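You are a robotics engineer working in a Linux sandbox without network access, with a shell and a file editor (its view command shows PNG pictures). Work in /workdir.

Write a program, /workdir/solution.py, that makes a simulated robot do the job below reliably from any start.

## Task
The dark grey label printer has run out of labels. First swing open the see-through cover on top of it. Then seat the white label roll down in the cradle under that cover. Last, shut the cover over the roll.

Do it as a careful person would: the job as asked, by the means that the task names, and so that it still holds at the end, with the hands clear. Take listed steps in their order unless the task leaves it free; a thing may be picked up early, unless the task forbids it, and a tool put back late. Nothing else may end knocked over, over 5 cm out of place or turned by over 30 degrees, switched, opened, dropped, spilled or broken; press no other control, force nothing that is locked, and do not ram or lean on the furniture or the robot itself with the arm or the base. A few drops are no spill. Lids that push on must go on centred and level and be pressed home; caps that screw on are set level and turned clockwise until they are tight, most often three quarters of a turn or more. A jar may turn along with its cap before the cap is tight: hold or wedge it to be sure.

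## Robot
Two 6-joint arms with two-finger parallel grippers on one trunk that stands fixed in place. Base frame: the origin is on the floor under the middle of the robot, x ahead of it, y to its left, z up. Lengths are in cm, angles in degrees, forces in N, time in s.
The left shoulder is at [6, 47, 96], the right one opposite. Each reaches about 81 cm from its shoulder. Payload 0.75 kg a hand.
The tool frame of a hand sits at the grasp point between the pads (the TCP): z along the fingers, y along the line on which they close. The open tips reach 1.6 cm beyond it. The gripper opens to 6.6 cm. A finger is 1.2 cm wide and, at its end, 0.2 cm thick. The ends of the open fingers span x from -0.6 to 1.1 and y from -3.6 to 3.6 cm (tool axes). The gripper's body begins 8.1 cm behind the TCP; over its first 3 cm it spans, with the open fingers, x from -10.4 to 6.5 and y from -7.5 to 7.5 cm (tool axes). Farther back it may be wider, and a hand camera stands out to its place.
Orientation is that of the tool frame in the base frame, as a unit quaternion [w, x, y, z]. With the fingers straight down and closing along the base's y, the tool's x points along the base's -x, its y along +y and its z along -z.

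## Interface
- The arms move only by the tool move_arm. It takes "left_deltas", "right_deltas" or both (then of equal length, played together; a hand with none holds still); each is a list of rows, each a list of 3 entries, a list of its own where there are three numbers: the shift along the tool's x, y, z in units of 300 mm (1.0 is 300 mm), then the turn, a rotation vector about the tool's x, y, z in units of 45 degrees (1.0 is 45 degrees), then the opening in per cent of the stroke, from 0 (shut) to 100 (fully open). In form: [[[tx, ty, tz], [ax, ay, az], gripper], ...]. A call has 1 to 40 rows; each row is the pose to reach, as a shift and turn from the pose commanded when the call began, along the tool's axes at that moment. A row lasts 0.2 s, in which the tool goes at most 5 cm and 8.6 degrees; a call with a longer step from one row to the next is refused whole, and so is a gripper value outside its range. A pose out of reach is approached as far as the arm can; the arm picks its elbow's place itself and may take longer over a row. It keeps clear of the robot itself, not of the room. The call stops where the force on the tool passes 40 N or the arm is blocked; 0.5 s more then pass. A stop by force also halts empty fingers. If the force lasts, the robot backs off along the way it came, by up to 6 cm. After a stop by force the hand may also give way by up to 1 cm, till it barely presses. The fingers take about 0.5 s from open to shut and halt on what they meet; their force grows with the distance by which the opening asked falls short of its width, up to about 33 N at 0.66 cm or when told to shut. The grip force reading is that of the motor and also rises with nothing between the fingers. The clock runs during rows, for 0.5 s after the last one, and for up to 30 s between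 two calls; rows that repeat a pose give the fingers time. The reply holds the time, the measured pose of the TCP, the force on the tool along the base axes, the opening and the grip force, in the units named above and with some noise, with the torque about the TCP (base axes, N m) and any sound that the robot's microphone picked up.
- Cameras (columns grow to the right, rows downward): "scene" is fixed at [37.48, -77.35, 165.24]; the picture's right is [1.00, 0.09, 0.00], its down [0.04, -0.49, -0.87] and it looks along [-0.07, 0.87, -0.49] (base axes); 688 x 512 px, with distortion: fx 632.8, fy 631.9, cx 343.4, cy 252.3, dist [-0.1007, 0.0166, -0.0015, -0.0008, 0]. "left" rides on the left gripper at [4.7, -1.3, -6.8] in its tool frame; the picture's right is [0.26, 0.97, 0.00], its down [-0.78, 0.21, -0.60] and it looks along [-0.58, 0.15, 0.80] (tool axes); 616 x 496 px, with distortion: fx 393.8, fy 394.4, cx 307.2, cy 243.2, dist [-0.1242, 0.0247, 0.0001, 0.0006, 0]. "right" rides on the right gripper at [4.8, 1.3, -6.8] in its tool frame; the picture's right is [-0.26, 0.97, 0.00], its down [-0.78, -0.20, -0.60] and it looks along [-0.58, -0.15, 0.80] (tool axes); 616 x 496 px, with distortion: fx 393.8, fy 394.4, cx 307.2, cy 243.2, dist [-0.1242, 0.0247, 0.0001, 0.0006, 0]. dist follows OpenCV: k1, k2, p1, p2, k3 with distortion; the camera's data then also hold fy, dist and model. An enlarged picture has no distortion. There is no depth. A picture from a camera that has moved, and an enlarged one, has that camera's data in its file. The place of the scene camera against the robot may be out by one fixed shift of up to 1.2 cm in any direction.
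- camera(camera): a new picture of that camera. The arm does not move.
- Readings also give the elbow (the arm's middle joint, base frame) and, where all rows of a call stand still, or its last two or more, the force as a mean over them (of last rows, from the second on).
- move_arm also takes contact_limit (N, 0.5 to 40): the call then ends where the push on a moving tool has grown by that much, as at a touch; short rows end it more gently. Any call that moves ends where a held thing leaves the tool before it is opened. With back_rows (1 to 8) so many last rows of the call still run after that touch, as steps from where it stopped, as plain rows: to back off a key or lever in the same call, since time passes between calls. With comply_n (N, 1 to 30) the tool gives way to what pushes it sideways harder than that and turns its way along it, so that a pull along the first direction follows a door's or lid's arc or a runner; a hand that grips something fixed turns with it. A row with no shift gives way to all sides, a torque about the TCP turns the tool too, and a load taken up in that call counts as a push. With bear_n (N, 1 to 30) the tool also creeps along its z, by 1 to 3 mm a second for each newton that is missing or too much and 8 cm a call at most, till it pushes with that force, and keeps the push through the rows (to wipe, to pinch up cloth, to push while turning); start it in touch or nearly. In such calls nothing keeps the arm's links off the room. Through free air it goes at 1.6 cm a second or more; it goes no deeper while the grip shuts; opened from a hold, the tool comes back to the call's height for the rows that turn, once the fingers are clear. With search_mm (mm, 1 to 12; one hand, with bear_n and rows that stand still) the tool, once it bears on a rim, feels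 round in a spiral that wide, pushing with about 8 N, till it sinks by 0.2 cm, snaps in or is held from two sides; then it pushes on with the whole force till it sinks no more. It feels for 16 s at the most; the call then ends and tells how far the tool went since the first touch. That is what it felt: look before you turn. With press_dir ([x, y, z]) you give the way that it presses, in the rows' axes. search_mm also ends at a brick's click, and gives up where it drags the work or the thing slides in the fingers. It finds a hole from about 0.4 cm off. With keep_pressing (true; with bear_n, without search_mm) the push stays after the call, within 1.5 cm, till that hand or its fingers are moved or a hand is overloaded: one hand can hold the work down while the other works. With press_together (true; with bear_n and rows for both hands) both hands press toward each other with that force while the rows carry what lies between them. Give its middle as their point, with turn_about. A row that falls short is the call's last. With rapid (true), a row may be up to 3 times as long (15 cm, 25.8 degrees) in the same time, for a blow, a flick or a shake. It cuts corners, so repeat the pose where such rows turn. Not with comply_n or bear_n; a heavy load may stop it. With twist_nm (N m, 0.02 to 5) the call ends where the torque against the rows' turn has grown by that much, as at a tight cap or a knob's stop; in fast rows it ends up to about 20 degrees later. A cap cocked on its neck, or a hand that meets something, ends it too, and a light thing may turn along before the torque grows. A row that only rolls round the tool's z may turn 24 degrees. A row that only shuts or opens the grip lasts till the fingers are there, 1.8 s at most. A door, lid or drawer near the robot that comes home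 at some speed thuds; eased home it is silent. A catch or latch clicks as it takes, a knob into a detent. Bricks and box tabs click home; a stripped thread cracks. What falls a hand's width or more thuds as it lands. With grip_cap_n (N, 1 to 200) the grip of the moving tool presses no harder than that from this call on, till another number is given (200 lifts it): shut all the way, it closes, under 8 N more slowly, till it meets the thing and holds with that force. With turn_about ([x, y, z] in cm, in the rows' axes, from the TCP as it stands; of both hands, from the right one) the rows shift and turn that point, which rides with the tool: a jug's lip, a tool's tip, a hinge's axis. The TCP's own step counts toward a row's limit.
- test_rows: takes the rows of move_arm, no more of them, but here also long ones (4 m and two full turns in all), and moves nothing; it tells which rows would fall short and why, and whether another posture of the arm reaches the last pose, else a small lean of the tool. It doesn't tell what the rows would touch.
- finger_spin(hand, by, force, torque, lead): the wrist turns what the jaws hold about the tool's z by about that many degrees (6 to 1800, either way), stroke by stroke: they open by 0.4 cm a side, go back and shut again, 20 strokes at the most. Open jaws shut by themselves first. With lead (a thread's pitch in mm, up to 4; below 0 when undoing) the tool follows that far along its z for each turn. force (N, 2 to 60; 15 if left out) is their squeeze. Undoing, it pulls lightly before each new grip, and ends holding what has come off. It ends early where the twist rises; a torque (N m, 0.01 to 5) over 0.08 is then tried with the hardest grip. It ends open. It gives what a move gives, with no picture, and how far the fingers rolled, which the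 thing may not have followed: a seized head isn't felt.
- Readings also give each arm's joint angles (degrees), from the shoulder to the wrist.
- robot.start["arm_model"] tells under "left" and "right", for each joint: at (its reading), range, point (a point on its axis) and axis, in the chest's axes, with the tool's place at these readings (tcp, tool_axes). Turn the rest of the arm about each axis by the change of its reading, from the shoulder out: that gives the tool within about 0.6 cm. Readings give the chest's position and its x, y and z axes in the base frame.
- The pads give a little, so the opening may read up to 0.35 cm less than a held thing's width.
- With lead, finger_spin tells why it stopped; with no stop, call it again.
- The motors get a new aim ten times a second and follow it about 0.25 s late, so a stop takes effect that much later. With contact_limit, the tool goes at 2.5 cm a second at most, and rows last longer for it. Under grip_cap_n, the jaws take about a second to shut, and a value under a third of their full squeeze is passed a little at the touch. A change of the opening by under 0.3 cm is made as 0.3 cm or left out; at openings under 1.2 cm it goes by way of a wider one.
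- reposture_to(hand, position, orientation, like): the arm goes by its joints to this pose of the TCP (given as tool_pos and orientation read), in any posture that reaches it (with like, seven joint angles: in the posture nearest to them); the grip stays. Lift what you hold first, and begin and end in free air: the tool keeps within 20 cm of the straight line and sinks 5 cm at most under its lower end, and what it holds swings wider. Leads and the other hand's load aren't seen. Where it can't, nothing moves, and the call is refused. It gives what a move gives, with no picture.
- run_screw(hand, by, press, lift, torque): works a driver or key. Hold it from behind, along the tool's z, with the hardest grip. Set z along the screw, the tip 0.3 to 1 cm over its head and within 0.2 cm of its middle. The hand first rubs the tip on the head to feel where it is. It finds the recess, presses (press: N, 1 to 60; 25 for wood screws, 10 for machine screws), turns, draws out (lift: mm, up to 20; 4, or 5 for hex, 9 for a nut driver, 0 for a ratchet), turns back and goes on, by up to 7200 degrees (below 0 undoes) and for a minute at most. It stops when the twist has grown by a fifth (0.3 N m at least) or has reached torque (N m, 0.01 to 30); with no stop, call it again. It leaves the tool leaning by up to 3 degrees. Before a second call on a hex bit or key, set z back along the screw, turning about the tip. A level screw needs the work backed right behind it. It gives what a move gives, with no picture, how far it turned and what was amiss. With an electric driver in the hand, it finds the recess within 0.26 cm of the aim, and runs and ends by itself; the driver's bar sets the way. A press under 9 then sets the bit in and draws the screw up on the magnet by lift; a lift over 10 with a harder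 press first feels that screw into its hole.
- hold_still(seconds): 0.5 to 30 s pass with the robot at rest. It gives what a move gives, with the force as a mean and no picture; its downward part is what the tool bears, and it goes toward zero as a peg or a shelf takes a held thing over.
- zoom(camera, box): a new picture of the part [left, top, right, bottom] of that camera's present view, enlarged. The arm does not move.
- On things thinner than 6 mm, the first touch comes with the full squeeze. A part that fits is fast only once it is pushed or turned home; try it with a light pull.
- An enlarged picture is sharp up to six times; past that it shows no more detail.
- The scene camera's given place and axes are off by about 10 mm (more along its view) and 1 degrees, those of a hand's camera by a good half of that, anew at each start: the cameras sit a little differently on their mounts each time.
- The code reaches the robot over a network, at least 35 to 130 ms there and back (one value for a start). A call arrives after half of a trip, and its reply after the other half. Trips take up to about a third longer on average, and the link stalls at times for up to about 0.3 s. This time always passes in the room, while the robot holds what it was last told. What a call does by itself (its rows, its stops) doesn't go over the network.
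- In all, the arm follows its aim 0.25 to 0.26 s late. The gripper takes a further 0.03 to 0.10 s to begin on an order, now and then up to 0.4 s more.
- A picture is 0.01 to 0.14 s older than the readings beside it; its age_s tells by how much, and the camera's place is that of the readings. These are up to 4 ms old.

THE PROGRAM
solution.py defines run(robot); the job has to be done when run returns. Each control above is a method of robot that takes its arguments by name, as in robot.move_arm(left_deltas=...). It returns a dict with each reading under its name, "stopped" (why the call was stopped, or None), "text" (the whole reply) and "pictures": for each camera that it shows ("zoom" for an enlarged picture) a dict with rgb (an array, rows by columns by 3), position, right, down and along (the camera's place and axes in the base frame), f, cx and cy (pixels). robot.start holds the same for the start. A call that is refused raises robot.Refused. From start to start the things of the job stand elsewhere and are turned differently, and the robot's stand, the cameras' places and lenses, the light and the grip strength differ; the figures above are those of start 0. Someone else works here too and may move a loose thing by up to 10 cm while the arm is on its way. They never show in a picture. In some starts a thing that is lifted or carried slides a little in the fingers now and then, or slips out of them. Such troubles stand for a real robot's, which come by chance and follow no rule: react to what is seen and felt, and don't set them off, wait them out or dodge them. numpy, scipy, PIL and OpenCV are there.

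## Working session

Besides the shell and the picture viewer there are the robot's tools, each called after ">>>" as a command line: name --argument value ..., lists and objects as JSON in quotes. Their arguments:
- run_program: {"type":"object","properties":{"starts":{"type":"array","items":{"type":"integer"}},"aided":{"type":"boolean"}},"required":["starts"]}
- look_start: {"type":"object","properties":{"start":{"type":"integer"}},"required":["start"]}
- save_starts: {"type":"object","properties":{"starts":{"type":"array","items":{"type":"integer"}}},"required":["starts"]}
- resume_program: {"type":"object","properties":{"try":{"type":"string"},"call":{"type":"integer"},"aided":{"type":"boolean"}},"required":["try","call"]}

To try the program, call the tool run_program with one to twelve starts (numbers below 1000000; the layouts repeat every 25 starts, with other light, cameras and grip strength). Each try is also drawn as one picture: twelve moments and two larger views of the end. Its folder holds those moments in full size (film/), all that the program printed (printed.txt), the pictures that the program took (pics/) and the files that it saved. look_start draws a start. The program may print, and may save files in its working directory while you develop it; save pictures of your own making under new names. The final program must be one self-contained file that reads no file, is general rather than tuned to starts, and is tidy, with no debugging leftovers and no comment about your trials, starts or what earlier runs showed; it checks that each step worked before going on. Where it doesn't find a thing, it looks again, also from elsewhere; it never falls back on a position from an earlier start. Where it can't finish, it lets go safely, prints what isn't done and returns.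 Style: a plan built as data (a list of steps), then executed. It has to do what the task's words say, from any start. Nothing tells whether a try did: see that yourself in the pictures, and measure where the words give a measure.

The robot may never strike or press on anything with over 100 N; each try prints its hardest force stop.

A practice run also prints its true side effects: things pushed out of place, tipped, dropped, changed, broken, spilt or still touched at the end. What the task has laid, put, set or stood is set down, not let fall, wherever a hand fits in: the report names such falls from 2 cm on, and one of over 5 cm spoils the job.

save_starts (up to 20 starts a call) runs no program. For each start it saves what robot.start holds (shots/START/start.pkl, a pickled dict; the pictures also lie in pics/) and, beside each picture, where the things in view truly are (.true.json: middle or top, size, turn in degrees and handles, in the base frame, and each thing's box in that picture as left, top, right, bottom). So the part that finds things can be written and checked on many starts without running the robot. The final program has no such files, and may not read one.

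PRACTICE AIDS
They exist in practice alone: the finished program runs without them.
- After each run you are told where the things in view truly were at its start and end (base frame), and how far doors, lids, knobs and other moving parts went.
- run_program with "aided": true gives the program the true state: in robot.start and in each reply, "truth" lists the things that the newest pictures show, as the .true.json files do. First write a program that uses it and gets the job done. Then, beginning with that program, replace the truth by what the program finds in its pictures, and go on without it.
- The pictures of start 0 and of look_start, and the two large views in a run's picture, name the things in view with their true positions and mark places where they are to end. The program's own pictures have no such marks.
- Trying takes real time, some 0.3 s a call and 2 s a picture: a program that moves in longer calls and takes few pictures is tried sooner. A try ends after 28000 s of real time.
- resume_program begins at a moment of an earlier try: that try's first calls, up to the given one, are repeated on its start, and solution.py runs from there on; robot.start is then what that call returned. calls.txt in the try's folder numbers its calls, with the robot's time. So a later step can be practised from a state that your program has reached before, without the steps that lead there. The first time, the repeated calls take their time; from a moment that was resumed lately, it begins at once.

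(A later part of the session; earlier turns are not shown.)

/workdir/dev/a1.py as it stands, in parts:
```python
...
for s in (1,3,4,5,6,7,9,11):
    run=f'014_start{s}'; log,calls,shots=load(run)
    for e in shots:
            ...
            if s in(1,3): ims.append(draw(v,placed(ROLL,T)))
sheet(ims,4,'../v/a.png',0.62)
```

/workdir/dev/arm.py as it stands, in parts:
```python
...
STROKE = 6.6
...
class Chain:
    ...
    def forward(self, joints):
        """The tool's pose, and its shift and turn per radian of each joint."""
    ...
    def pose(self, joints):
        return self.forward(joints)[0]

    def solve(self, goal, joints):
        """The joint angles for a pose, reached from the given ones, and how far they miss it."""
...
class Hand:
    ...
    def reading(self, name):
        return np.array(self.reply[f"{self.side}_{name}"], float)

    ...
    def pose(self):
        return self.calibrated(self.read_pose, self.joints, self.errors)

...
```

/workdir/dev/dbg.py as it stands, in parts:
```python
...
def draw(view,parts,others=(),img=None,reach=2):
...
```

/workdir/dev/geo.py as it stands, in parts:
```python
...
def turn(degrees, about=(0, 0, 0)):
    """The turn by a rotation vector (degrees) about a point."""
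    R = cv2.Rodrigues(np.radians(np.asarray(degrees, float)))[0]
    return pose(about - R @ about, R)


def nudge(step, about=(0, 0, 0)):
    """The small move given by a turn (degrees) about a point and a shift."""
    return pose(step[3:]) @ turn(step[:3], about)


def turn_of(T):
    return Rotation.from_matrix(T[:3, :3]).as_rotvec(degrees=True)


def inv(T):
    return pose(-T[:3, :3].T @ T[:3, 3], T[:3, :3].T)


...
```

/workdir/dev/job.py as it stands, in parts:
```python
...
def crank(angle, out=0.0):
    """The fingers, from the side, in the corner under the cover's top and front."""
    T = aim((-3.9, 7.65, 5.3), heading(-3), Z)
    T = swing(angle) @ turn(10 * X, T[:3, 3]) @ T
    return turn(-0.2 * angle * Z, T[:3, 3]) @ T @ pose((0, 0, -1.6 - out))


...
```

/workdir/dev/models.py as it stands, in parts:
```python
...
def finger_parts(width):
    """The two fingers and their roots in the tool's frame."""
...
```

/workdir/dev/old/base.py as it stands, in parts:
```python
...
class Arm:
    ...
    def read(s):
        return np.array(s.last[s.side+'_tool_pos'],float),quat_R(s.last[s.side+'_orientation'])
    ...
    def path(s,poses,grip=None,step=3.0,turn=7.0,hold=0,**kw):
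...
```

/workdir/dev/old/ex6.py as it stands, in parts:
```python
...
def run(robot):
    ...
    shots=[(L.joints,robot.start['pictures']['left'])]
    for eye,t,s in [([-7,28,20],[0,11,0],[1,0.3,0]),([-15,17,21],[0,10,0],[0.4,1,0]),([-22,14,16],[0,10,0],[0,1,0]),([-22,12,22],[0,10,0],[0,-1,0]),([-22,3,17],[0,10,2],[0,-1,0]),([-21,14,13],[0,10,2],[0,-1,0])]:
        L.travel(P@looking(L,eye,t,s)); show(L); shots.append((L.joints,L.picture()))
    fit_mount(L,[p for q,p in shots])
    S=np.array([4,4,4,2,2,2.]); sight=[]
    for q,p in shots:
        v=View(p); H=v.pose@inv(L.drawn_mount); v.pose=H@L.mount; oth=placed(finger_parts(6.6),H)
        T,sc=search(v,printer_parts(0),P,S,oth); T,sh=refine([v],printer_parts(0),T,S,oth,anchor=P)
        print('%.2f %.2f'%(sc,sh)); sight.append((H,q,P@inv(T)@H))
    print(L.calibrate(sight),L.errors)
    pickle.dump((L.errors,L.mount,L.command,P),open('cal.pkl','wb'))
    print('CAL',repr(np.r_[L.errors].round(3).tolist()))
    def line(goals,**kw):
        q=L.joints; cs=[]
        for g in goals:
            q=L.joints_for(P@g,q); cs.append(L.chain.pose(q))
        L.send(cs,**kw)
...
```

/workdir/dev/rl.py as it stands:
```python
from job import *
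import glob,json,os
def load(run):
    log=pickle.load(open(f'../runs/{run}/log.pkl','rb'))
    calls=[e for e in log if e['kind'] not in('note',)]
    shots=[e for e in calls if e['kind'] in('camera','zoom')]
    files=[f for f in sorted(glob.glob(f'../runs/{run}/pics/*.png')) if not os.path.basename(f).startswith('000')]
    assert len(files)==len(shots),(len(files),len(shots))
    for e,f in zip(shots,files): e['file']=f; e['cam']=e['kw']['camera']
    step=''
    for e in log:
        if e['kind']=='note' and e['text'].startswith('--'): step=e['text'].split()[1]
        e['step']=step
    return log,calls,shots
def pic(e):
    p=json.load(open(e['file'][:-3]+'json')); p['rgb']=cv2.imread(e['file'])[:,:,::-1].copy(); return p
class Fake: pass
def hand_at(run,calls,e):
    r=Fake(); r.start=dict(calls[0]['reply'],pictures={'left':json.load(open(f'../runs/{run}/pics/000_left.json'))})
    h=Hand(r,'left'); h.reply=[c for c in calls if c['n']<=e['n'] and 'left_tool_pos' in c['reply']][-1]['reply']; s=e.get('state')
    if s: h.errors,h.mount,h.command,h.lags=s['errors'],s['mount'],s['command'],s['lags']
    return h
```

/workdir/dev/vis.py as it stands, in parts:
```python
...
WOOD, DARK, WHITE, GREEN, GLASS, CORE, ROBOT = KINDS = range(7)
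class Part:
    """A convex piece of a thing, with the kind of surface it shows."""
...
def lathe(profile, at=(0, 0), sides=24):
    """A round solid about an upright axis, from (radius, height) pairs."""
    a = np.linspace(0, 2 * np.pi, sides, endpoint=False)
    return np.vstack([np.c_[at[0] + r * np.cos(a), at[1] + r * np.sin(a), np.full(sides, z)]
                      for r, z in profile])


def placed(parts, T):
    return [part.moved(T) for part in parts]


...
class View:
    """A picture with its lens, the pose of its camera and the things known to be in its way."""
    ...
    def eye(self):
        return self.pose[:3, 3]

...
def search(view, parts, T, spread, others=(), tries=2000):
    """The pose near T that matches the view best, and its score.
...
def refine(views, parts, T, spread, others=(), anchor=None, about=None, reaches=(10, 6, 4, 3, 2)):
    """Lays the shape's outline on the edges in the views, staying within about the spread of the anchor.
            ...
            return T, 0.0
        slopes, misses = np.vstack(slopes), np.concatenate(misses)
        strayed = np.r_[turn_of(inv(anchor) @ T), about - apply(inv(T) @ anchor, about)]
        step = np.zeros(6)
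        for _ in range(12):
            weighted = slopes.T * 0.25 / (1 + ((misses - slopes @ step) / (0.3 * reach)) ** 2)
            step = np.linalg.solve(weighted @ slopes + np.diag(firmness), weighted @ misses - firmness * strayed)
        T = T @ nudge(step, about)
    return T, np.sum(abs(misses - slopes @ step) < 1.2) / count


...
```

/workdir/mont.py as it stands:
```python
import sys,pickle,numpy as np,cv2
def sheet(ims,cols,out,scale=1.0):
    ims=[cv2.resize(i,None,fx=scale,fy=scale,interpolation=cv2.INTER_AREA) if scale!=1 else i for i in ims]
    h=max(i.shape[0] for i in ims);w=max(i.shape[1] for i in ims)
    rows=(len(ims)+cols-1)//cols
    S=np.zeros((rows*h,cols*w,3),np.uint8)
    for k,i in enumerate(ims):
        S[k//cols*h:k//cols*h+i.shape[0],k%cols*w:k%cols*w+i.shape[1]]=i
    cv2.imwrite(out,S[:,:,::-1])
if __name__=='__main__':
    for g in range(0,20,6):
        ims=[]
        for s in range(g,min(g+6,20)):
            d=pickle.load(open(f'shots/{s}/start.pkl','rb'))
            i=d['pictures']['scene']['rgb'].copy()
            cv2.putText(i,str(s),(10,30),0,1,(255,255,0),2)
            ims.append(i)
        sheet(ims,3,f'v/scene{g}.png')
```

View /workdir/v/a.png

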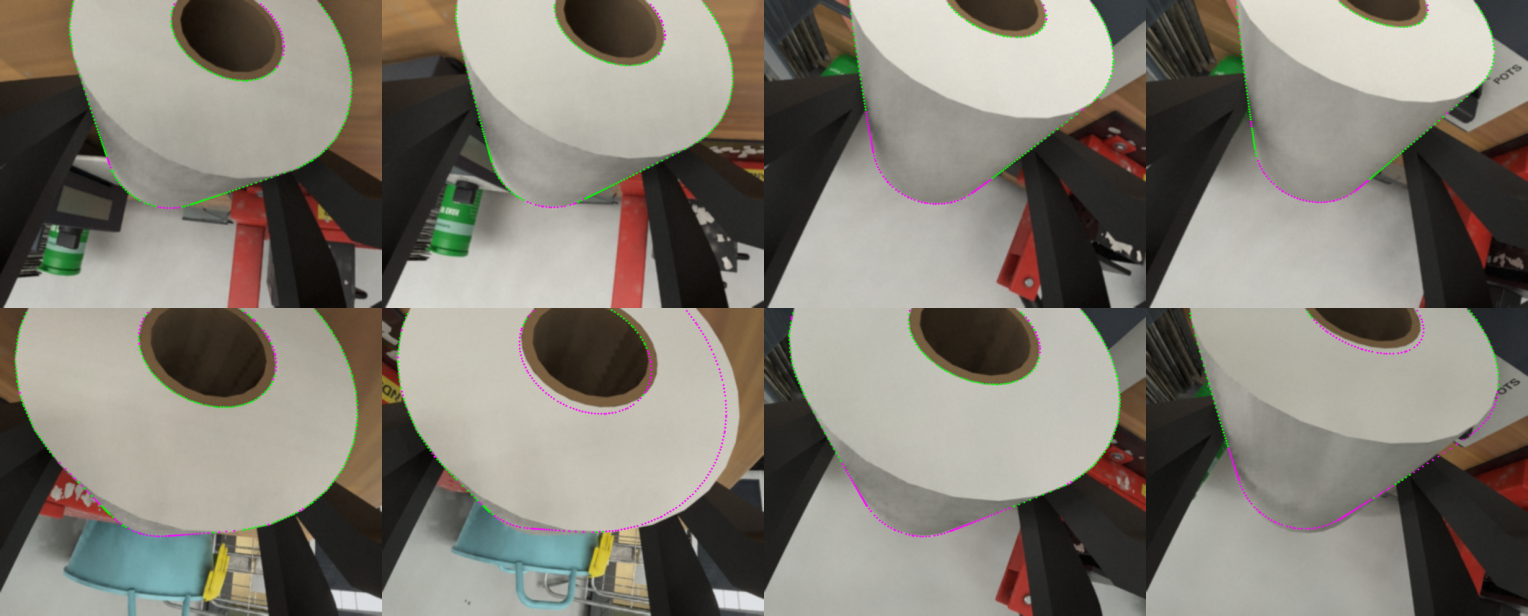

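```bash
cd /workdir/dev; cat > a2.py <<'EOF'
from rl import *
import sys
def table(run):
    log,calls,shots=load(run); rows=[]; prev=None
    for i,e in enumerate(calls):
        if e['kind']!='move_arm': continue
        h=hand_at(run,calls,e); q=h.joints
        d=e['kw']['left_deltas'][-1]; C=e['state']['command']@pose(np.array(d[0])*30)@turn(np.array(d[1])*45)
        qc=h.chain.solve(C,q)[0]; J=h.chain.forward(q)[1].copy(); J[:3]/=100; J[3:]/=20
        tau=J.T@np.r_[h.reading('contact_force'),h.reading('torque')]
        if prev is not None: rows.append((e['n'],e['step'],q,q-prev[0],qc-q,qc-prev[1],tau,len(e['kw']['left_deltas']),h.reading('contact_force')))
        prev=q,qc
    return rows
if __name__=='__main__':
  for r in table(sys.argv[1]):
    if r[1] in sys.argv[2:]: print(r[0],r[1][:4],r[7],'dq',r[3],'lag',r[4],'tau',r[6].round(1))
EOF
export OMP_NUM_THREADS=1; python3 a2.py 014_start6 pick_up seat
```

```text
38 pick 40 dq [ -58.47  -11.04   19.65   44.41   25.97 -144.7 ] lag [-0.31  0.46  0.42  0.21  0.36 -0.25] tau [ 0.2 -1.7 -2.1  0.2 -0.7  0. ]
39 pick 10 dq [-13.3    2.97   4.58  10.     5.94 -33.  ] lag [-0.11  0.49  0.35  0.09  0.31  0.09] tau [ 0.  -1.7 -1.8  0.4 -0.4  0.1]
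41 pick 4 dq [  5.19  -3.55  10.     4.71 -11.07   0.34] lag [ 0.11 -1.43  0.44  0.25 -0.08  0.21] tau [-1.7 -0.1 -4.9  0.3 -2.7 -0. ]
42 pick 2 dq [-0.02  1.27  0.22  0.19  0.44  0.4 ] lag [-0.15  0.31  0.31  0.23  0.27  0.02] tau [ 0.4 -1.   0.1  0.   0.3 -0. ]
44 pick 4 dq [ 3.54  0.18  3.4   1.41 -5.08  0.67] lag [ 0.07  0.3   0.54  0.22 -0.32 -0.26] tau [-0.5 -1.7 -1.6  0.2  0.5  0. ]
45 pick 2 dq [ 0.08  0.01  0.44  0.01 -0.55 -0.06] lag [-0.04  0.27  0.33  0.19 -0.01 -0.13] tau [-0.6 -1.2 -2.   0.3 -0.2 -0. ]
46 pick 2 dq [-0.02 -0.01 -0.06  0.02  0.25 -0.32] lag [-0.24  0.26 -0.61  0.14  0.33 -0.03] tau [ 1.2  1.   3.9 -0.3  1.5  0.1]
47 pick 2 dq [ 0.03  0.02 -0.41 -0.07  0.12  0.01] lag [-0.36  0.22 -0.35  0.4   0.27 -0.18] tau [ 1.5  0.9  4.4 -0.5  1.9 -0. ]
48 pick 2 dq [-0.43  0.02  0.2   0.28  0.02 -0.25] lag [-0.05  0.17  0.39  0.14 -0.09  0.17] tau [ 0.3 -1.3 -2.4  0.8 -0.3  0. ]
49 pick 2 dq [ 0.46 -0.04  0.07 -0.11 -0.09  0.31] lag [-0.08 -1.43  0.37  0.25 -0.08  0.19] tau [-1.3  0.8 -2.6  0.1 -2.3 -0. ]
50 pick 4 dq [ 2.46  1.3   3.64  1.36 -5.8  -0.53] lag [ 0.21  0.55  0.23  0.33  0.11 -0.29] tau [-0.3 -1.8 -1.8  0.4  0.4 -0. ]
51 pick 2 dq [ 0.43  0.37 -0.09  0.03  0.13 -0.31] lag [ 0.08  0.42 -0.4   0.41  0.33 -0.24] tau [ 1.1  0.6  4.1 -0.8  1.9 -0. ]
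52 pick 2 dq [-0.06 -0.2  -0.26  0.2   0.4   0.22] lag [-0.12 -1.36 -0.19  0.29  0.    0.02] tau [-0.2  2.   0.1 -0.3 -1.1 -0.1]
53 pick 2 dq [-0.05  0.04 -0.07 -0.1  -0.02 -0.17] lag [-0.14  0.46  0.51  0.24 -0.2  -0.24] tau [-0.2 -1.7 -1.8  0.7  0.3  0. ]
54 pick 2 dq [-0.02  0.11  0.07  0.06 -0.15 -0.06] lag [-0.14  0.39  0.71  0.17 -0.35 -0.19] tau [-0.3 -1.9 -2.   0.7  0.3  0. ]
55 pick 2 dq [ 0.04 -0.06  0.34 -0.08 -0.42  0.37] lag [-0.19 -1.36  0.57  0.24 -0.08 -0.3 ] tau [-1.4  0.2 -3.9  0.5 -2.5 -0. ]
56 pick 7 dq [ 0.02 -0.24  0.24  0.03 -0.26  0.01] lag [-0.21 -1.12  0.33  0.21  0.18 -0.31] tau [-1.1 -0.5 -3.5  0.5 -2.1  0. ]
58 pick 5 dq [ 0.05 -4.65 -6.3  -1.45  9.22  6.16] lag [ 0.07 -1.66 -0.61  0.04  0.36  0.43] tau [-0.   3.2  2.3 -0.8 -1.1 -0. ]
61 seat 40 dq [ 43.    12.8  -37.47 -46.31 -12.98 145.49] lag [-0.3   0.01 -0.65  0.49 -0.57  0.16] tau [-0.9  1.7  4.9  0.4  3.5 -0. ]
62 seat 10 dq [  9.57   8.45  -8.73 -10.29  -2.8   32.84] lag [-0.28 -0.31 -0.37  0.46 -0.8  -0.01] tau [-2.1  2.9  7.   0.7  4.9  0. ]
64 seat 12 dq [ -3.38  15.59 -22.4    3.11   4.77  -6.41] lag [-0.41 -0.45 -0.21  0.37 -0.41 -0.02] tau [-2.   3.4  6.8  0.4  5.6 -0. ]
65 seat 2 dq [-0.14  0.03  0.08 -0.08 -0.64  0.05] lag [-0.54 -1.84  0.64  0.53 -0.92  0.18] tau [ 2.2 -1.5 -4.  -0.1 -3.5 -0. ]
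66 seat 2 dq [-0.16 -0.07  0.75  0.01 -0.85  0.69] lag [-0.52 -1.94 -0.03  0.67 -0.19 -0.33] tau [ 2.1 -1.7 -4.9 -0.2 -4.3 -0.1]
67 seat 2 dq [-0.06  0.02 -0.88  0.22  0.86 -0.24] lag [-0.43 -2.07 -0.    0.6  -0.54 -0.29] tau [-1.   5.   5.3  0.6  3.   0. ]
69 seat 3 dq [ 0.33 -0.04  1.98 -0.82 -2.02  0.75] lag [-0.24 -0.29  0.36  0.73 -0.48 -0.2 ] tau [ 0.6 -3.3 -2.9 -0.3 -1.1  0. ]
70 seat 2 dq [ 0.02  0.15  0.35  0.26 -0.27  0.04] lag [-0.22 -0.28  0.4   0.61 -0.5  -0.1 ] tau [-0.  -2.8 -2.5 -0.6 -1.  -0. ]
71 seat 4 dq [ 0.12  0.65  1.88 -0.23 -2.24  1.04] lag [-0.03 -0.43  0.66  0.38 -0.61  0.26] tau [-0.1 -3.3 -2.6 -0.4 -0.7  0. ]
72 seat 2 dq [ 0.28 -0.    0.75 -0.41 -0.43  0.76] lag [-0.1  -2.22  0.18  0.44 -0.3  -0.14] tau [ 0.2  0.1 -2.8 -0.2 -2.8  0. ]
73 seat 2 dq [-0.12 -0.04 -0.03  0.06  0.07 -0.29] lag [-0.46 -2.33 -0.46  0.61 -0.29 -0.4 ] tau [0.1 4.8 3.3 0.8 0.9 0.1]
74 seat 2 dq [ 0.05  0.07 -0.7   0.23  0.4  -0.23] lag [-0.1  -2.52 -0.22  0.39 -0.45 -0.27] tau [-0.8  6.2  5.2  0.6  2.1 -0. ]
75 seat 2 dq [ 0.   -0.12  0.7  -0.32 -0.41  0.18] lag [-0.11 -2.57 -0.28  0.54 -0.04 -0.2 ] tau [ 2.1 -0.4 -5.9 -0.2 -5.6 -0. ]
76 seat 2 dq [ 0.05  0.05 -0.54  0.17  0.34 -0.3 ] lag [-0.16 -2.69 -0.13  0.54 -0.54 -0.03] tau [-0.6  5.9  4.8  0.7  1.7 -0. ]
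77 seat 3 dq [ 0.23  0.79  0.27 -0.44 -1.25  0.88] lag [-0.1  -0.69  1.17  0.34 -0.9   0.37] tau [ 0.  -2.3 -2.  -0.5 -0.6 -0. ]
78 seat 2 dq [ 0.01 -0.05  1.32 -0.02 -0.56  0.56] lag [-0.1  -2.9   1.31  0.16 -1.2   0.38] tau [ 1.8 -0.8 -5.4 -0.3 -4.8  0. ]
79 seat 2 dq [ 0.01 -0.23  1.39 -0.27 -1.28  0.3 ] lag [-0.12 -2.88  0.07  0.25 -0.22  0.1 ] tau [ 2.3 -0.  -6.2 -0.2 -5.8  0. ]
80 seat 2 dq [ 0.   -0.11 -0.47  0.19  0.38 -0.03] lag [-0.13 -2.76 -0.91  0.44  0.06 -0.29] tau [ 0.   7.   4.4  0.8  0.8 -0. ]
81 seat 2 dq [-0.   -0.06 -0.99 -0.27  0.77 -0.13] lag [-0.15 -0.5  -0.7   0.42 -0.11 -0.42] tau [-2.3  4.1  7.   0.7  4.9  0.1]
82 seat 2 dq [ 0.06  0.12  0.33 -0.19 -0.   -0.03] lag [-0.22 -0.43 -0.05  0.81 -0.39 -0.52] tau [-0.6 -1.3 -0.3 -0.4  0.6 -0. ]
83 seat 4 dq [ 0.2   0.84  0.46 -0.04 -1.56  1.04] lag [-0.11 -0.47  0.67  0.28 -0.78  0.36] tau [ 0.3 -2.7 -2.5 -0.4 -0.9 -0. ]
84 seat 2 dq [ 0.04 -0.02  0.94 -0.34 -0.64  0.38] lag [-0.16 -2.91  0.46  0.47 -0.56 -0.04] tau [ 2.4 -0.4 -6.2 -0.2 -5.6  0. ]
85 seat 2 dq [ 0.01 -0.06 -0.73  0.35  0.72 -0.58] lag [-0.52 -2.88 -0.18  0.65 -0.6  -0.34] tau [-0.2  6.5  5.   0.8  1.6 -0. ]
86 seat 2 dq [-0.14 -0.07  0.57 -0.38 -0.52  0.58] lag [-0.44 -2.78  0.4   0.7  -0.52 -0.05] tau [ 2.7 -0.  -5.4 -0.1 -5.  -0. ]
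87 seat 2 dq [-0.   -0.04  0.19  0.41 -0.28 -0.62] lag [-0.03 -0.33 -0.43  0.47 -0.21 -0.13] tau [-1.9  1.8  5.7  0.3  4.7 -0. ]
89 seat 5 dq [ 0.04  0.04 -0.08 -0.37 -0.01  0.01] lag [-0.07 -0.37 -0.35  0.84 -0.19 -0.14] tau [-1.5  0.3  3.   0.1  2.9  0. ]
90 seat 9 dq [-1.22 -2.31 -9.25  2.33  9.73 -5.74] lag [-0.57 -2.84 -0.19  0.73 -0.22 -0.08] tau [-0.4  5.1  3.4  0.5  0.9  0. ]
91 seat 14 dq [ 10.83 -24.06  35.37  -6.56  -9.04  -1.39] lag [-0.29 -2.31  0.54  0.63 -0.68 -0.29] tau [ 1.6 -0.5 -5.5 -0.5 -3.8  0.1]
```

```bash
cd /workdir/dev; cat > a3.py <<'EOF'
from rl import *
import sys
def table(run):
    log,calls,shots=load(run); rows=[]; prev=None
    for i,e in enumerate(calls):
        if e['kind']!='move_arm': continue
        h=hand_at(run,calls,e); H=h.read_pose
        d=e['kw']['left_deltas'][-1]; C=e['state']['command']@pose(np.array(d[0])*30)@turn(np.array(d[1])*45)
        if prev is not None: rows.append((e['n'],e['step'],C[:3,3]-prev[1][:3,3],H[:3,3]-prev[0][:3,3],C[:3,3]-H[:3,3],turn_of(C@inv(prev[1])),turn_of(C@inv(H)),h.reading('contact_force'),h.reading('joint angles')[h.chain.used]-h.joints))
        prev=H,C
    return rows
if __name__=='__main__':
  for r in table(sys.argv[1]):
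    if int(sys.argv[2])<=r[0]<=int(sys.argv[3]): print(r[0],'dC',r[2],'dH',r[3],'lag',r[4],'rotC',r[5],'rlag',r[6],'F',r[7].round(0))
EOF
export OMP_NUM_THREADS=1; python3 a3.py 014_start6 64 88
```

```text
64 dC [ 5.75 -3.2  -1.51] dH [ 5.67 -3.5  -1.55] lag [0.26 0.18 0.65] rotC [0.4  0.17 0.53] rlag [-1.02 -0.32  0.16] F [-16.  23. -11.]
65 dC [0.08 0.25 1.  ] dH [ 0.21 -0.05  0.03] lag [0.13 0.47 1.62] rotC [-1.33 -0.81 -0.04] rlag [-2.02 -0.77  0.18] F [  9. -16.   7.]
66 dC [0.05 0.07 0.14] dH [ 0.15 -0.01 -0.3 ] lag [0.03 0.56 2.06] rotC [-0.38  0.03  0.18] rlag [-1.92 -0.79  0.05] F [ 12. -19.   8.]
67 dC [-0.06  0.02  0.6 ] dH [-0.02  0.12  0.41] lag [-0.01  0.46  2.26] rotC [-0.39 -0.18  0.01] rlag [-2.23 -1.11 -0.14] F [ -7.  10. -11.]
69 dC [ 0.01 -0.81 -3.07] dH [-0.03 -0.37 -0.87] lag [0.02 0.01 0.05] rotC [ 1.84  0.82 -0.57] rlag [-0.57  0.3  -0.23] F [ 2. -5.  7.]
70 dC [-0.05 -0.1  -0.41] dH [-0.06 -0.11 -0.39] lag [0.03 0.02 0.03] rotC [ 0.08  0.29 -0.08] rlag [-0.53  0.25 -0.16] F [ 3. -4.  6.]
71 dC [-0.07 -0.54 -1.59] dH [ 0.07 -0.48 -1.61] lag [-0.11 -0.04  0.05] rotC [-0.11  0.13 -0.2 ] rlag [-0.62  0.16 -0.08] F [ 2. -2.  6.]
72 dC [-0.3   0.19  1.83] dH [-0.18 -0.13 -0.4 ] lag [-0.23  0.28  2.28] rotC [-1.37 -1.13  0.05] rlag [-2.06 -0.98 -0.18] F [ 11. -13.   2.]
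73 dC [0.39 0.26 0.6 ] dH [0.08 0.1  0.04] lag [0.08 0.44 2.84] rotC [-0.4  -0.37  0.09] rlag [-2.6  -1.34 -0.03] F [-1.  1. -8.]
74 dC [-0.33 -0.28  0.4 ] dH [-0.05 -0.09  0.32] lag [-0.21  0.25  2.92] rotC [-0.23 -0.21 -0.39] rlag [-2.62 -1.54 -0.35] F [ -4.   6. -12.]
75 dC [-0.05  0.15 -0.24] dH [ 0.02  0.07 -0.25] lag [-0.27  0.33  2.93] rotC [0.31 0.19 0.21] rlag [-2.57 -1.24 -0.13] F [ 19. -26.   6.]
76 dC [ 0.01 -0.11  0.35] dH [-0.05 -0.07  0.24] lag [-0.21  0.29  3.04] rotC [-0.49 -0.24 -0.18] rlag [-2.99 -1.46 -0.16] F [ -3.   5. -11.]
77 dC [ 0.19 -0.74 -3.78] dH [ 0.08 -0.51 -0.77] lag [-0.1   0.05  0.04] rotC [1.99 1.35 0.02] rlag [-0.68  0.15 -0.05] F [ 2. -3.  5.]
78 dC [-0.26  0.36  1.61] dH [-0.11  0.08 -0.78] lag [-0.25  0.33  2.42] rotC [-1.53 -0.94  0.05] rlag [-2.51 -1.31 -0.16] F [ 16. -22.   5.]
79 dC [0.03 0.01 0.21] dH [-0.01 -0.04 -0.47] lag [-0.2   0.38  3.11] rotC [-0.18 -0.35 -0.1 ] rlag [-2.69 -1.47  0.07] F [ 19. -28.   5.]
80 dC [ 0.02 -0.1   0.85] dH [-0.03  0.    0.36] lag [-0.15  0.28  3.59] rotC [-0.65 -0.23 -0.03] rlag [-3.05 -1.73 -0.09] F [  0.   0. -12.]
81 dC [ 0.33 -0.23 -1.91] dH [0.1  0.09 0.68] lag [ 0.08 -0.05  1.  ] rotC [1.93 0.82 0.12] rlag [-1.04 -0.48 -0.25] F [-13.  21. -10.]
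82 dC [-0.1   0.04 -0.88] dH [-0.04  0.03 -0.34] lag [ 0.02 -0.04  0.46] rotC [ 0.74  0.63 -0.23] rlag [-0.8   0.08 -0.4 ] F [-1.  2.  2.]
83 dC [-0.03 -0.57 -1.3 ] dH [ 0.   -0.6  -0.98] lag [-0.01 -0.01  0.14] rotC [-0.67  0.06  0.27] rlag [-0.79  0.02  0.01] F [ 2. -4.  6.]
84 dC [-0.22  0.36  2.27] dH [-0.02  0.03 -0.49] lag [-0.21  0.32  2.9 ] rotC [-1.63 -1.3  -0.18] rlag [-2.67 -1.26 -0.15] F [ 19. -28.   5.]
85 dC [0.27 0.13 0.82] dH [-0.06  0.01  0.41] lag [0.12 0.44 3.31] rotC [-0.4  -0.21 -0.02] rlag [-3.11 -1.56 -0.05] F [ -3.   4. -11.]
86 dC [ 0.03  0.16 -0.74] dH [ 0.17  0.13 -0.19] lag [-0.02  0.47  2.76] rotC [0.28 0.38 0.52] rlag [-2.71 -1.03  0.12] F [ 16. -25.   4.]
87 dC [-0.1  -0.74 -2.22] dH [-0.09 -0.1  -0.1 ] lag [-0.03 -0.16  0.64] rotC [ 1.83  0.98 -0.92] rlag [-0.96 -0.17 -0.18] F [-14.  20.  -6.]
```

```bash
cd /workdir/dev; cat > a4.py <<'EOF'
from rl import *
import sys; sys.path.append('..')
from mont import sheet
ims=[]
for s in (2,1,3,4,5,6,7,9,10,11):
    run=f'014_start{s}'; log,calls,shots=load(run)
    ps=[pic(e) for e in shots if e['cam']=='left'][:6]; h=hand_at(run,calls,calls[0])
    mean=dict(ps[0],rgb=np.mean([p['rgb'] for p in ps],axis=0))
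    view,fingers,spread=View(mean,h.drawn_mount),finger_parts(STROKE),np.repeat([0.6,0.55],3)
    T,sc=search(view,fingers[:2],np.eye(4),spread); T2,sh=refine([view],fingers,T,spread,anchor=np.eye(4))
    print(s,'%.2f %.2f'%(sc,sh),T[:3,3],turn_of(T),T2[:3,3],turn_of(T2))
    if s in (2,6): ims.append(draw(view,placed(fingers,T2)))
    for e in calls:
        if e['kind']=='move_arm' and e['step']=='unlatch' and e['kw']['left_deltas'][-1][2]>0:
            h=hand_at(run,calls,e); b=hand_at(run,calls,calls[e['n']-1]); P=e['state']['printer']
            print('    pry before',(inv(P)@b.pose)[:3,3]-crank(0)[:3,3],b.reading('contact_force'),'after',(inv(P)@h.pose)[:3,3]-crank(0)[:3,3],h.reading('contact_force'),h.width)
sheet(ims,2,'../v/a.png',1)
EOF
export OMP_NUM_THREADS=1; python3 a4.py
```

```text
2 0.58 0.59 [0.26 0.38 0.35] [ 0.24  0.11 -0.2 ] [ 0.43  0.38 -0.03] [ 0.2   0.24 -0.06]
1 0.58 0.98 [ 0.   -0.28  0.53] [ 0.01 -0.09  0.11] [ 0.24 -0.33  0.43] [0.43 0.16 0.52]
    pry before [-0.06  0.03 -0.03] [ 1.7  1.1 -7.2] after [-0.27 -0.17  0.32] [-1.   3.5 -5.9] 2.23
3 0.56 1.00 [-0.11 -0.64  0.28] [ 0.04 -0.15  0.09] [ 0.02 -0.73 -0.41] [ 0.75 -0.57  0.39]
    pry before [0.02 0.02 0.03] [-4.6 12.4  1.7] after [-0.12 -0.3   0.27] [-3.2  4.5  3.6] 2.04
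4 0.45 0.98 [ 0.26 -0.78  0.8 ] [ 0.08 -0.16  0.33] [ 0.49 -0.8   0.29] [ 0.26  0.28 -0.01]
    pry before [ 0.03 -0.08  0.01] [-5.3 12.4  1.8] after [-0.06 -0.29  0.3 ] [-6.   1.8  5.1] 2.11
5 0.55 0.99 [ 0.45  0.26 -0.22] [-0.26  0.08  0.2 ] [ 0.77  0.2  -0.61] [-0.63  0.49  0.63]
    pry before [-0.03  0.09 -0.01] [-7.1 13.3  1.9] after [-0.22 -0.13  0.2 ] [-2.2  2.1  0.6] 2.02
6 0.59 0.99 [-0.13  0.02  0.35] [-0.09 -0.    0.  ] [-0.15 -0.09  0.01] [ 0.43 -0.09  0.42]
    pry before [ 0.08 -0.01 -0.03] [  5.1 -15.9  -6. ] after [-0.16 -0.17  0.31] [ 0.6 -8.7 -3.1] 2.12
7 0.41 0.99 [ 0.3   0.68 -0.42] [-0.31 -0.15  0.08] [ 0.59  0.57 -0.76] [-0.59 -0.3  -0.17]
    pry before [-0.01 -0.03  0.09] [-5.3 15.4  1.8] after [-0.11 -0.28  0.26] [-8.6 12.4  3.3] 2.12
9 0.52 0.99 [-1.75  0.16  0.76] [ 0.31 -0.1  -0.23] [-1.78  0.29  1.38] [ 0.23 -0.38 -0.3 ]
    pry before [0.05 0.08 0.04] [  6.8 -16.   -6.3] after [-0.21 -0.15  0.29] [ 2.5 -7.9 -4.5] 2.08
10 0.61 0.99 [-0.81  0.3   0.37] [ 0.27 -0.1  -0.06] [-0.72  0.43  0.59] [ 0.34 -0.27  0.1 ]
    pry before [-0.   -0.05  0.01] [-3.6 10.7  2.5] after [-0.13 -0.21  0.21] [ 0.6 -3.6 -0.5] 1.41
11 0.50 1.00 [ 0.1  -0.38  0.44] [-0.32 -0.19  0.05] [ 0.19 -0.5  -0.12] [0.55 0.14 0.15]
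    pry before [-0.03  0.01  0.02] [ 0.8 -5.9 -7.4] after [-0.27 -0.21  0.34] [ 0.4 -7.3 -7.1] 2.13
```

View /workdir/v/a.png

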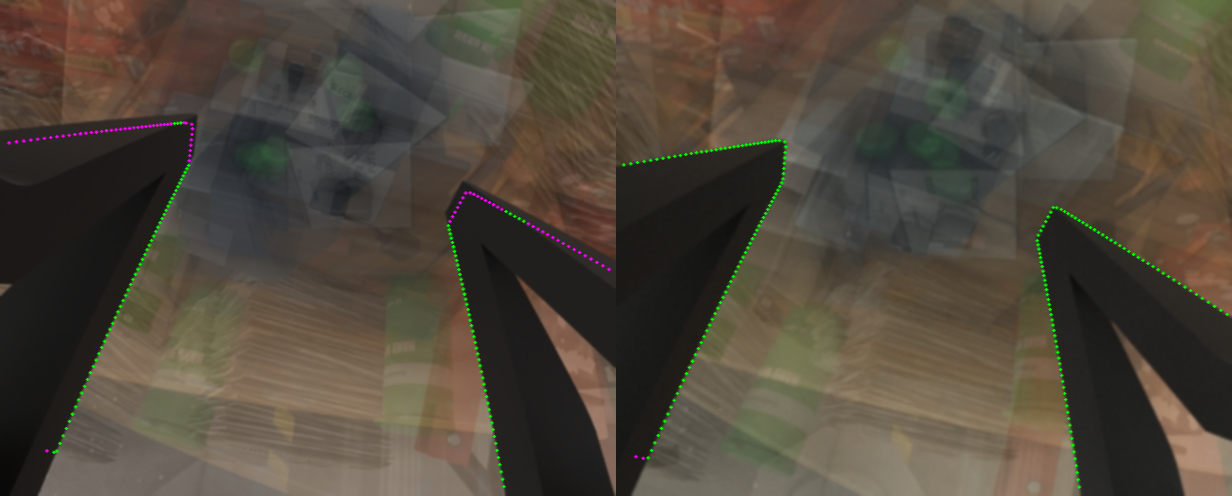

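```bash
cd /workdir/dev; python3 - <<'EOF'
s=open('vis.py').read()
s=s.replace('''    return T, np.sum(abs(misses - slopes @ step) < 1.2) / count
''','''    allowed = 1.0 + 0.025 * np.linalg.norm(slopes[:, 3:], axis=1)
    return T, np.sum(abs(misses - slopes @ step) < allowed) / count


def best_fit(view, parts, guesses, spread, enough, **options):
    """Refines one guess after another till the share that fits is enough; gives the best pose and its share."""
    best = None, -1.0
    for guess in guesses:
        best = max(best, refine([view], parts, guess, spread, **options), key=lambda row: row[1])
        if best[1] > enough:
            break
    return best


def scattered(T, spread, count):
    """The pose itself, then poses strewn about it."""
    steps = np.random.default_rng(0).normal(size=(count, 6)) * spread
    return [T] + [T @ nudge(step) for step in steps]
''')
open('vis.py','w').write(s)
EOF
cat > a1.py <<'EOF'
from rl import *
import sys,time; sys.path.append('..')
from mont import sheet
def held(rc):
    return placed([Part(WHITE, lathe([(3.085, -4), (3.085, -3.99)], sides=48)),Part(CORE, lathe([(rc, -4.01), (rc, -4)], sides=36))], turn(90 * Y))
def full(rc):
    return placed([Part(WHITE, lathe([(3.085, -4), (3.085, 4)], sides=48)),Part(CORE, lathe([(rc, -4.01), (rc, -4)], sides=36))], turn(90 * Y))
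data=[]
for s in (1,3,4,5,6,7,9,11):
    run=f'014_start{s}'; log,calls,shots=load(run)
    for e in [e for e in shots if e['cam']=='left' and e['state']['grip'] is not None][:4]:
        g=e['state']['grip']; h=hand_at(run,calls,e); data.append((s,e['n'],g,View(pic(e),h.mount,placed(finger_parts(h.width),np.eye(4)))))
SP=np.array([0,10,2,1,.2,1]); RE=(40,20,10,5,3)
if __name__=='__main__':
  for rc in (1.2,1.23,1.25,1.27,1.3):
    print(rc,np.mean([best_fit(v,held(rc),scattered(g,[0,8,0,.4,0,.5],6),SP,0.9,reaches=RE)[1] for s,n,g,v in data[::3]]))
  for s,n,g,v in data:
    out=[]
    for m in (held(1.25),full(1.25)):
        T,sh=best_fit(v,m,scattered(g,[0,8,0,.4,0,.5],12),SP,0.85,reaches=RE); D=inv(g)@T
        out.append('%.2f %s %s'%(sh,D[:3,3],turn_of(D)[1:].round(1)))
    print(s,n,' | '.join(out))
EOF
export OMP_NUM_THREADS=1; python3 a1.py
```

```text
1.2 0.9168842513799362
1.23 0.9342206792580129
1.25 0.9355048274190003
1.27 0.8658415711169614
1.3 0.7482348626426713
1 55 0.99 [0.12 0.04 0.02] [-0.1 -1. ] | 0.94 [0.13 0.04 0.02] [-0.1 -0.9]
1 57 1.00 [ 0.11  0.03 -0.15] [-2.  -0.7] | 0.91 [ 0.12  0.05 -0.15] [-2.1 -0.5]
1 60 1.00 [ 0.07  0.02 -0.54] [-5.6 -0.5] | 0.61 [ 0.09  0.04 -0.53] [-5.8 -0.2]
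1 63 1.00 [ 0.08  0.03 -0.7 ] [-7.2 -0.4] | 0.72 [ 0.08  0.04 -0.69] [-7.3 -0.2]
3 47 1.00 [-0.07 -0.04  0.03] [-0.3  0.1] | 0.87 [-0.07 -0.04  0.02] [-0.2  0.1]
3 49 1.00 [-0.07 -0.04  0.03] [-0.3  0.1] | 0.85 [-0.07 -0.04  0.03] [-0.3  0.1]
3 52 1.00 [-0.08 -0.05 -0.18] [-2.9 -0.2] | 0.67 [-0.07 -0.04 -0.16] [-3.3  0. ]
3 59 0.94 [-0.09 -0.06 -0.59] [-7.5 -0.3] | 0.62 [-0.08 -0.04 -0.57] [-7.7 -0.1]
4 42 1.00 [-0.05 -0.1   0.04] [ 0.2 -0.4] | 0.97 [-0.04 -0.09  0.04] [ 0.  -0.2]
4 44 1.00 [-0.05 -0.1   0.04] [ 0.2 -0.4] | 0.85 [-0.04 -0.08  0.04] [-0.  -0.1]
4 47 1.00 [-0.05 -0.11 -0.09] [-1.9 -0.3] | 0.75 [-0.04 -0.09 -0.1 ] [-2.  -0.1]
4 53 1.00 [-0.04 -0.1  -0.39] [-5.5 -0. ] | 0.77 [-0.04 -0.09 -0.38] [-5.7  0.2]
5 41 1.00 [-0.03 -0.05  0.04] [-0.4 -0.9] | 1.00 [-0.03  0.01  0.02] [-0.1 -0.1]
5 43 1.00 [-0.03 -0.05  0.04] [-0.4 -0.9] | 0.70 [-0.03  0.    0.01] [-0.1 -0.2]
5 46 1.00 [-0.05 -0.06 -0.27] [-3.5 -0.8] | 0.53 [-0.04  0.01 -0.26] [-3.7  0. ]
5 53 1.00 [-0.05 -0.06 -0.27] [-3.5 -0.8] | 0.51 [-0.04  0.01 -0.25] [-3.8  0.1]
6 57 0.73 [-0.01  0.02  0.06] [-0.9  0.5] | 0.89 [-0.01  0.    0.  ] [-0.1  0.1]
6 59 0.74 [-0.01  0.01  0.07] [-1.   0.4] | 0.92 [-0.02  0.    0.  ] [-0.1  0.1]
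6 63 1.00 [-0.01  0.01  0.05] [-0.8  0.4] | 0.74 [-0.01  0.01  0.06] [-1.1  0.4]
6 68 1.00 [-0.01  0.01  0.05] [-0.8  0.4] | 0.74 [-0.01  0.01  0.06] [-1.1  0.4]
7 41 1.00 [-0.02 -0.1   0.08] [-0.2 -0.9] | 0.84 [-0.02 -0.02  0.06] [-0.   0.1]
7 43 1.00 [-0.02 -0.1   0.08] [-0.2 -0.9] | 0.78 [-0.02 -0.02  0.07] [-0.1  0.2]
7 46 1.00 [-0.02 -0.1   0.08] [-0.2 -0.9] | 0.58 [-0.   -0.04  0.1 ] [-0.6 -0.2]
7 53 1.00 [-0.02 -0.1   0.07] [-0.1 -0.9] | 0.61 [-0.01 -0.07 -0.  ] [ 0.5 -0.6]
9 51 1.00 [-0.02  0.03  0.03] [0.1 0.1] | 1.00 [-0.02  0.03  0.03] [0.1 0.1]
9 53 1.00 [-0.02  0.03  0.03] [0.1 0.1] | 1.00 [-0.02  0.03  0.03] [0.1 0.1]
9 56 1.00 [-0.02  0.04  0.03] [0.  0.1] | 0.83 [-0.02  0.03  0.03] [-0.1  0.1]
9 63 0.99 [-0.02  0.03  0.03] [-0.   0.1] | 0.82 [-0.02  0.03  0.03] [-0.1  0. ]
11 47 1.00 [-0.07 -0.01  0.03] [0.1 0. ] | 1.00 [-0.07  0.01  0.02] [-0.   0.2]
11 49 1.00 [-0.07 -0.    0.03] [-0.   0.1] | 0.92 [-0.07  0.    0.03] [-0.   0.2]
11 52 1.00 [-0.07 -0.01  0.03] [0. 0.] | 0.71 [-0.06  0.    0.05] [-0.3  0.2]
11 55 1.00 [-0.07 -0.01  0.03] [0. 0.] | 0.70 [-0.06  0.    0.04] [-0.3  0.2]
```

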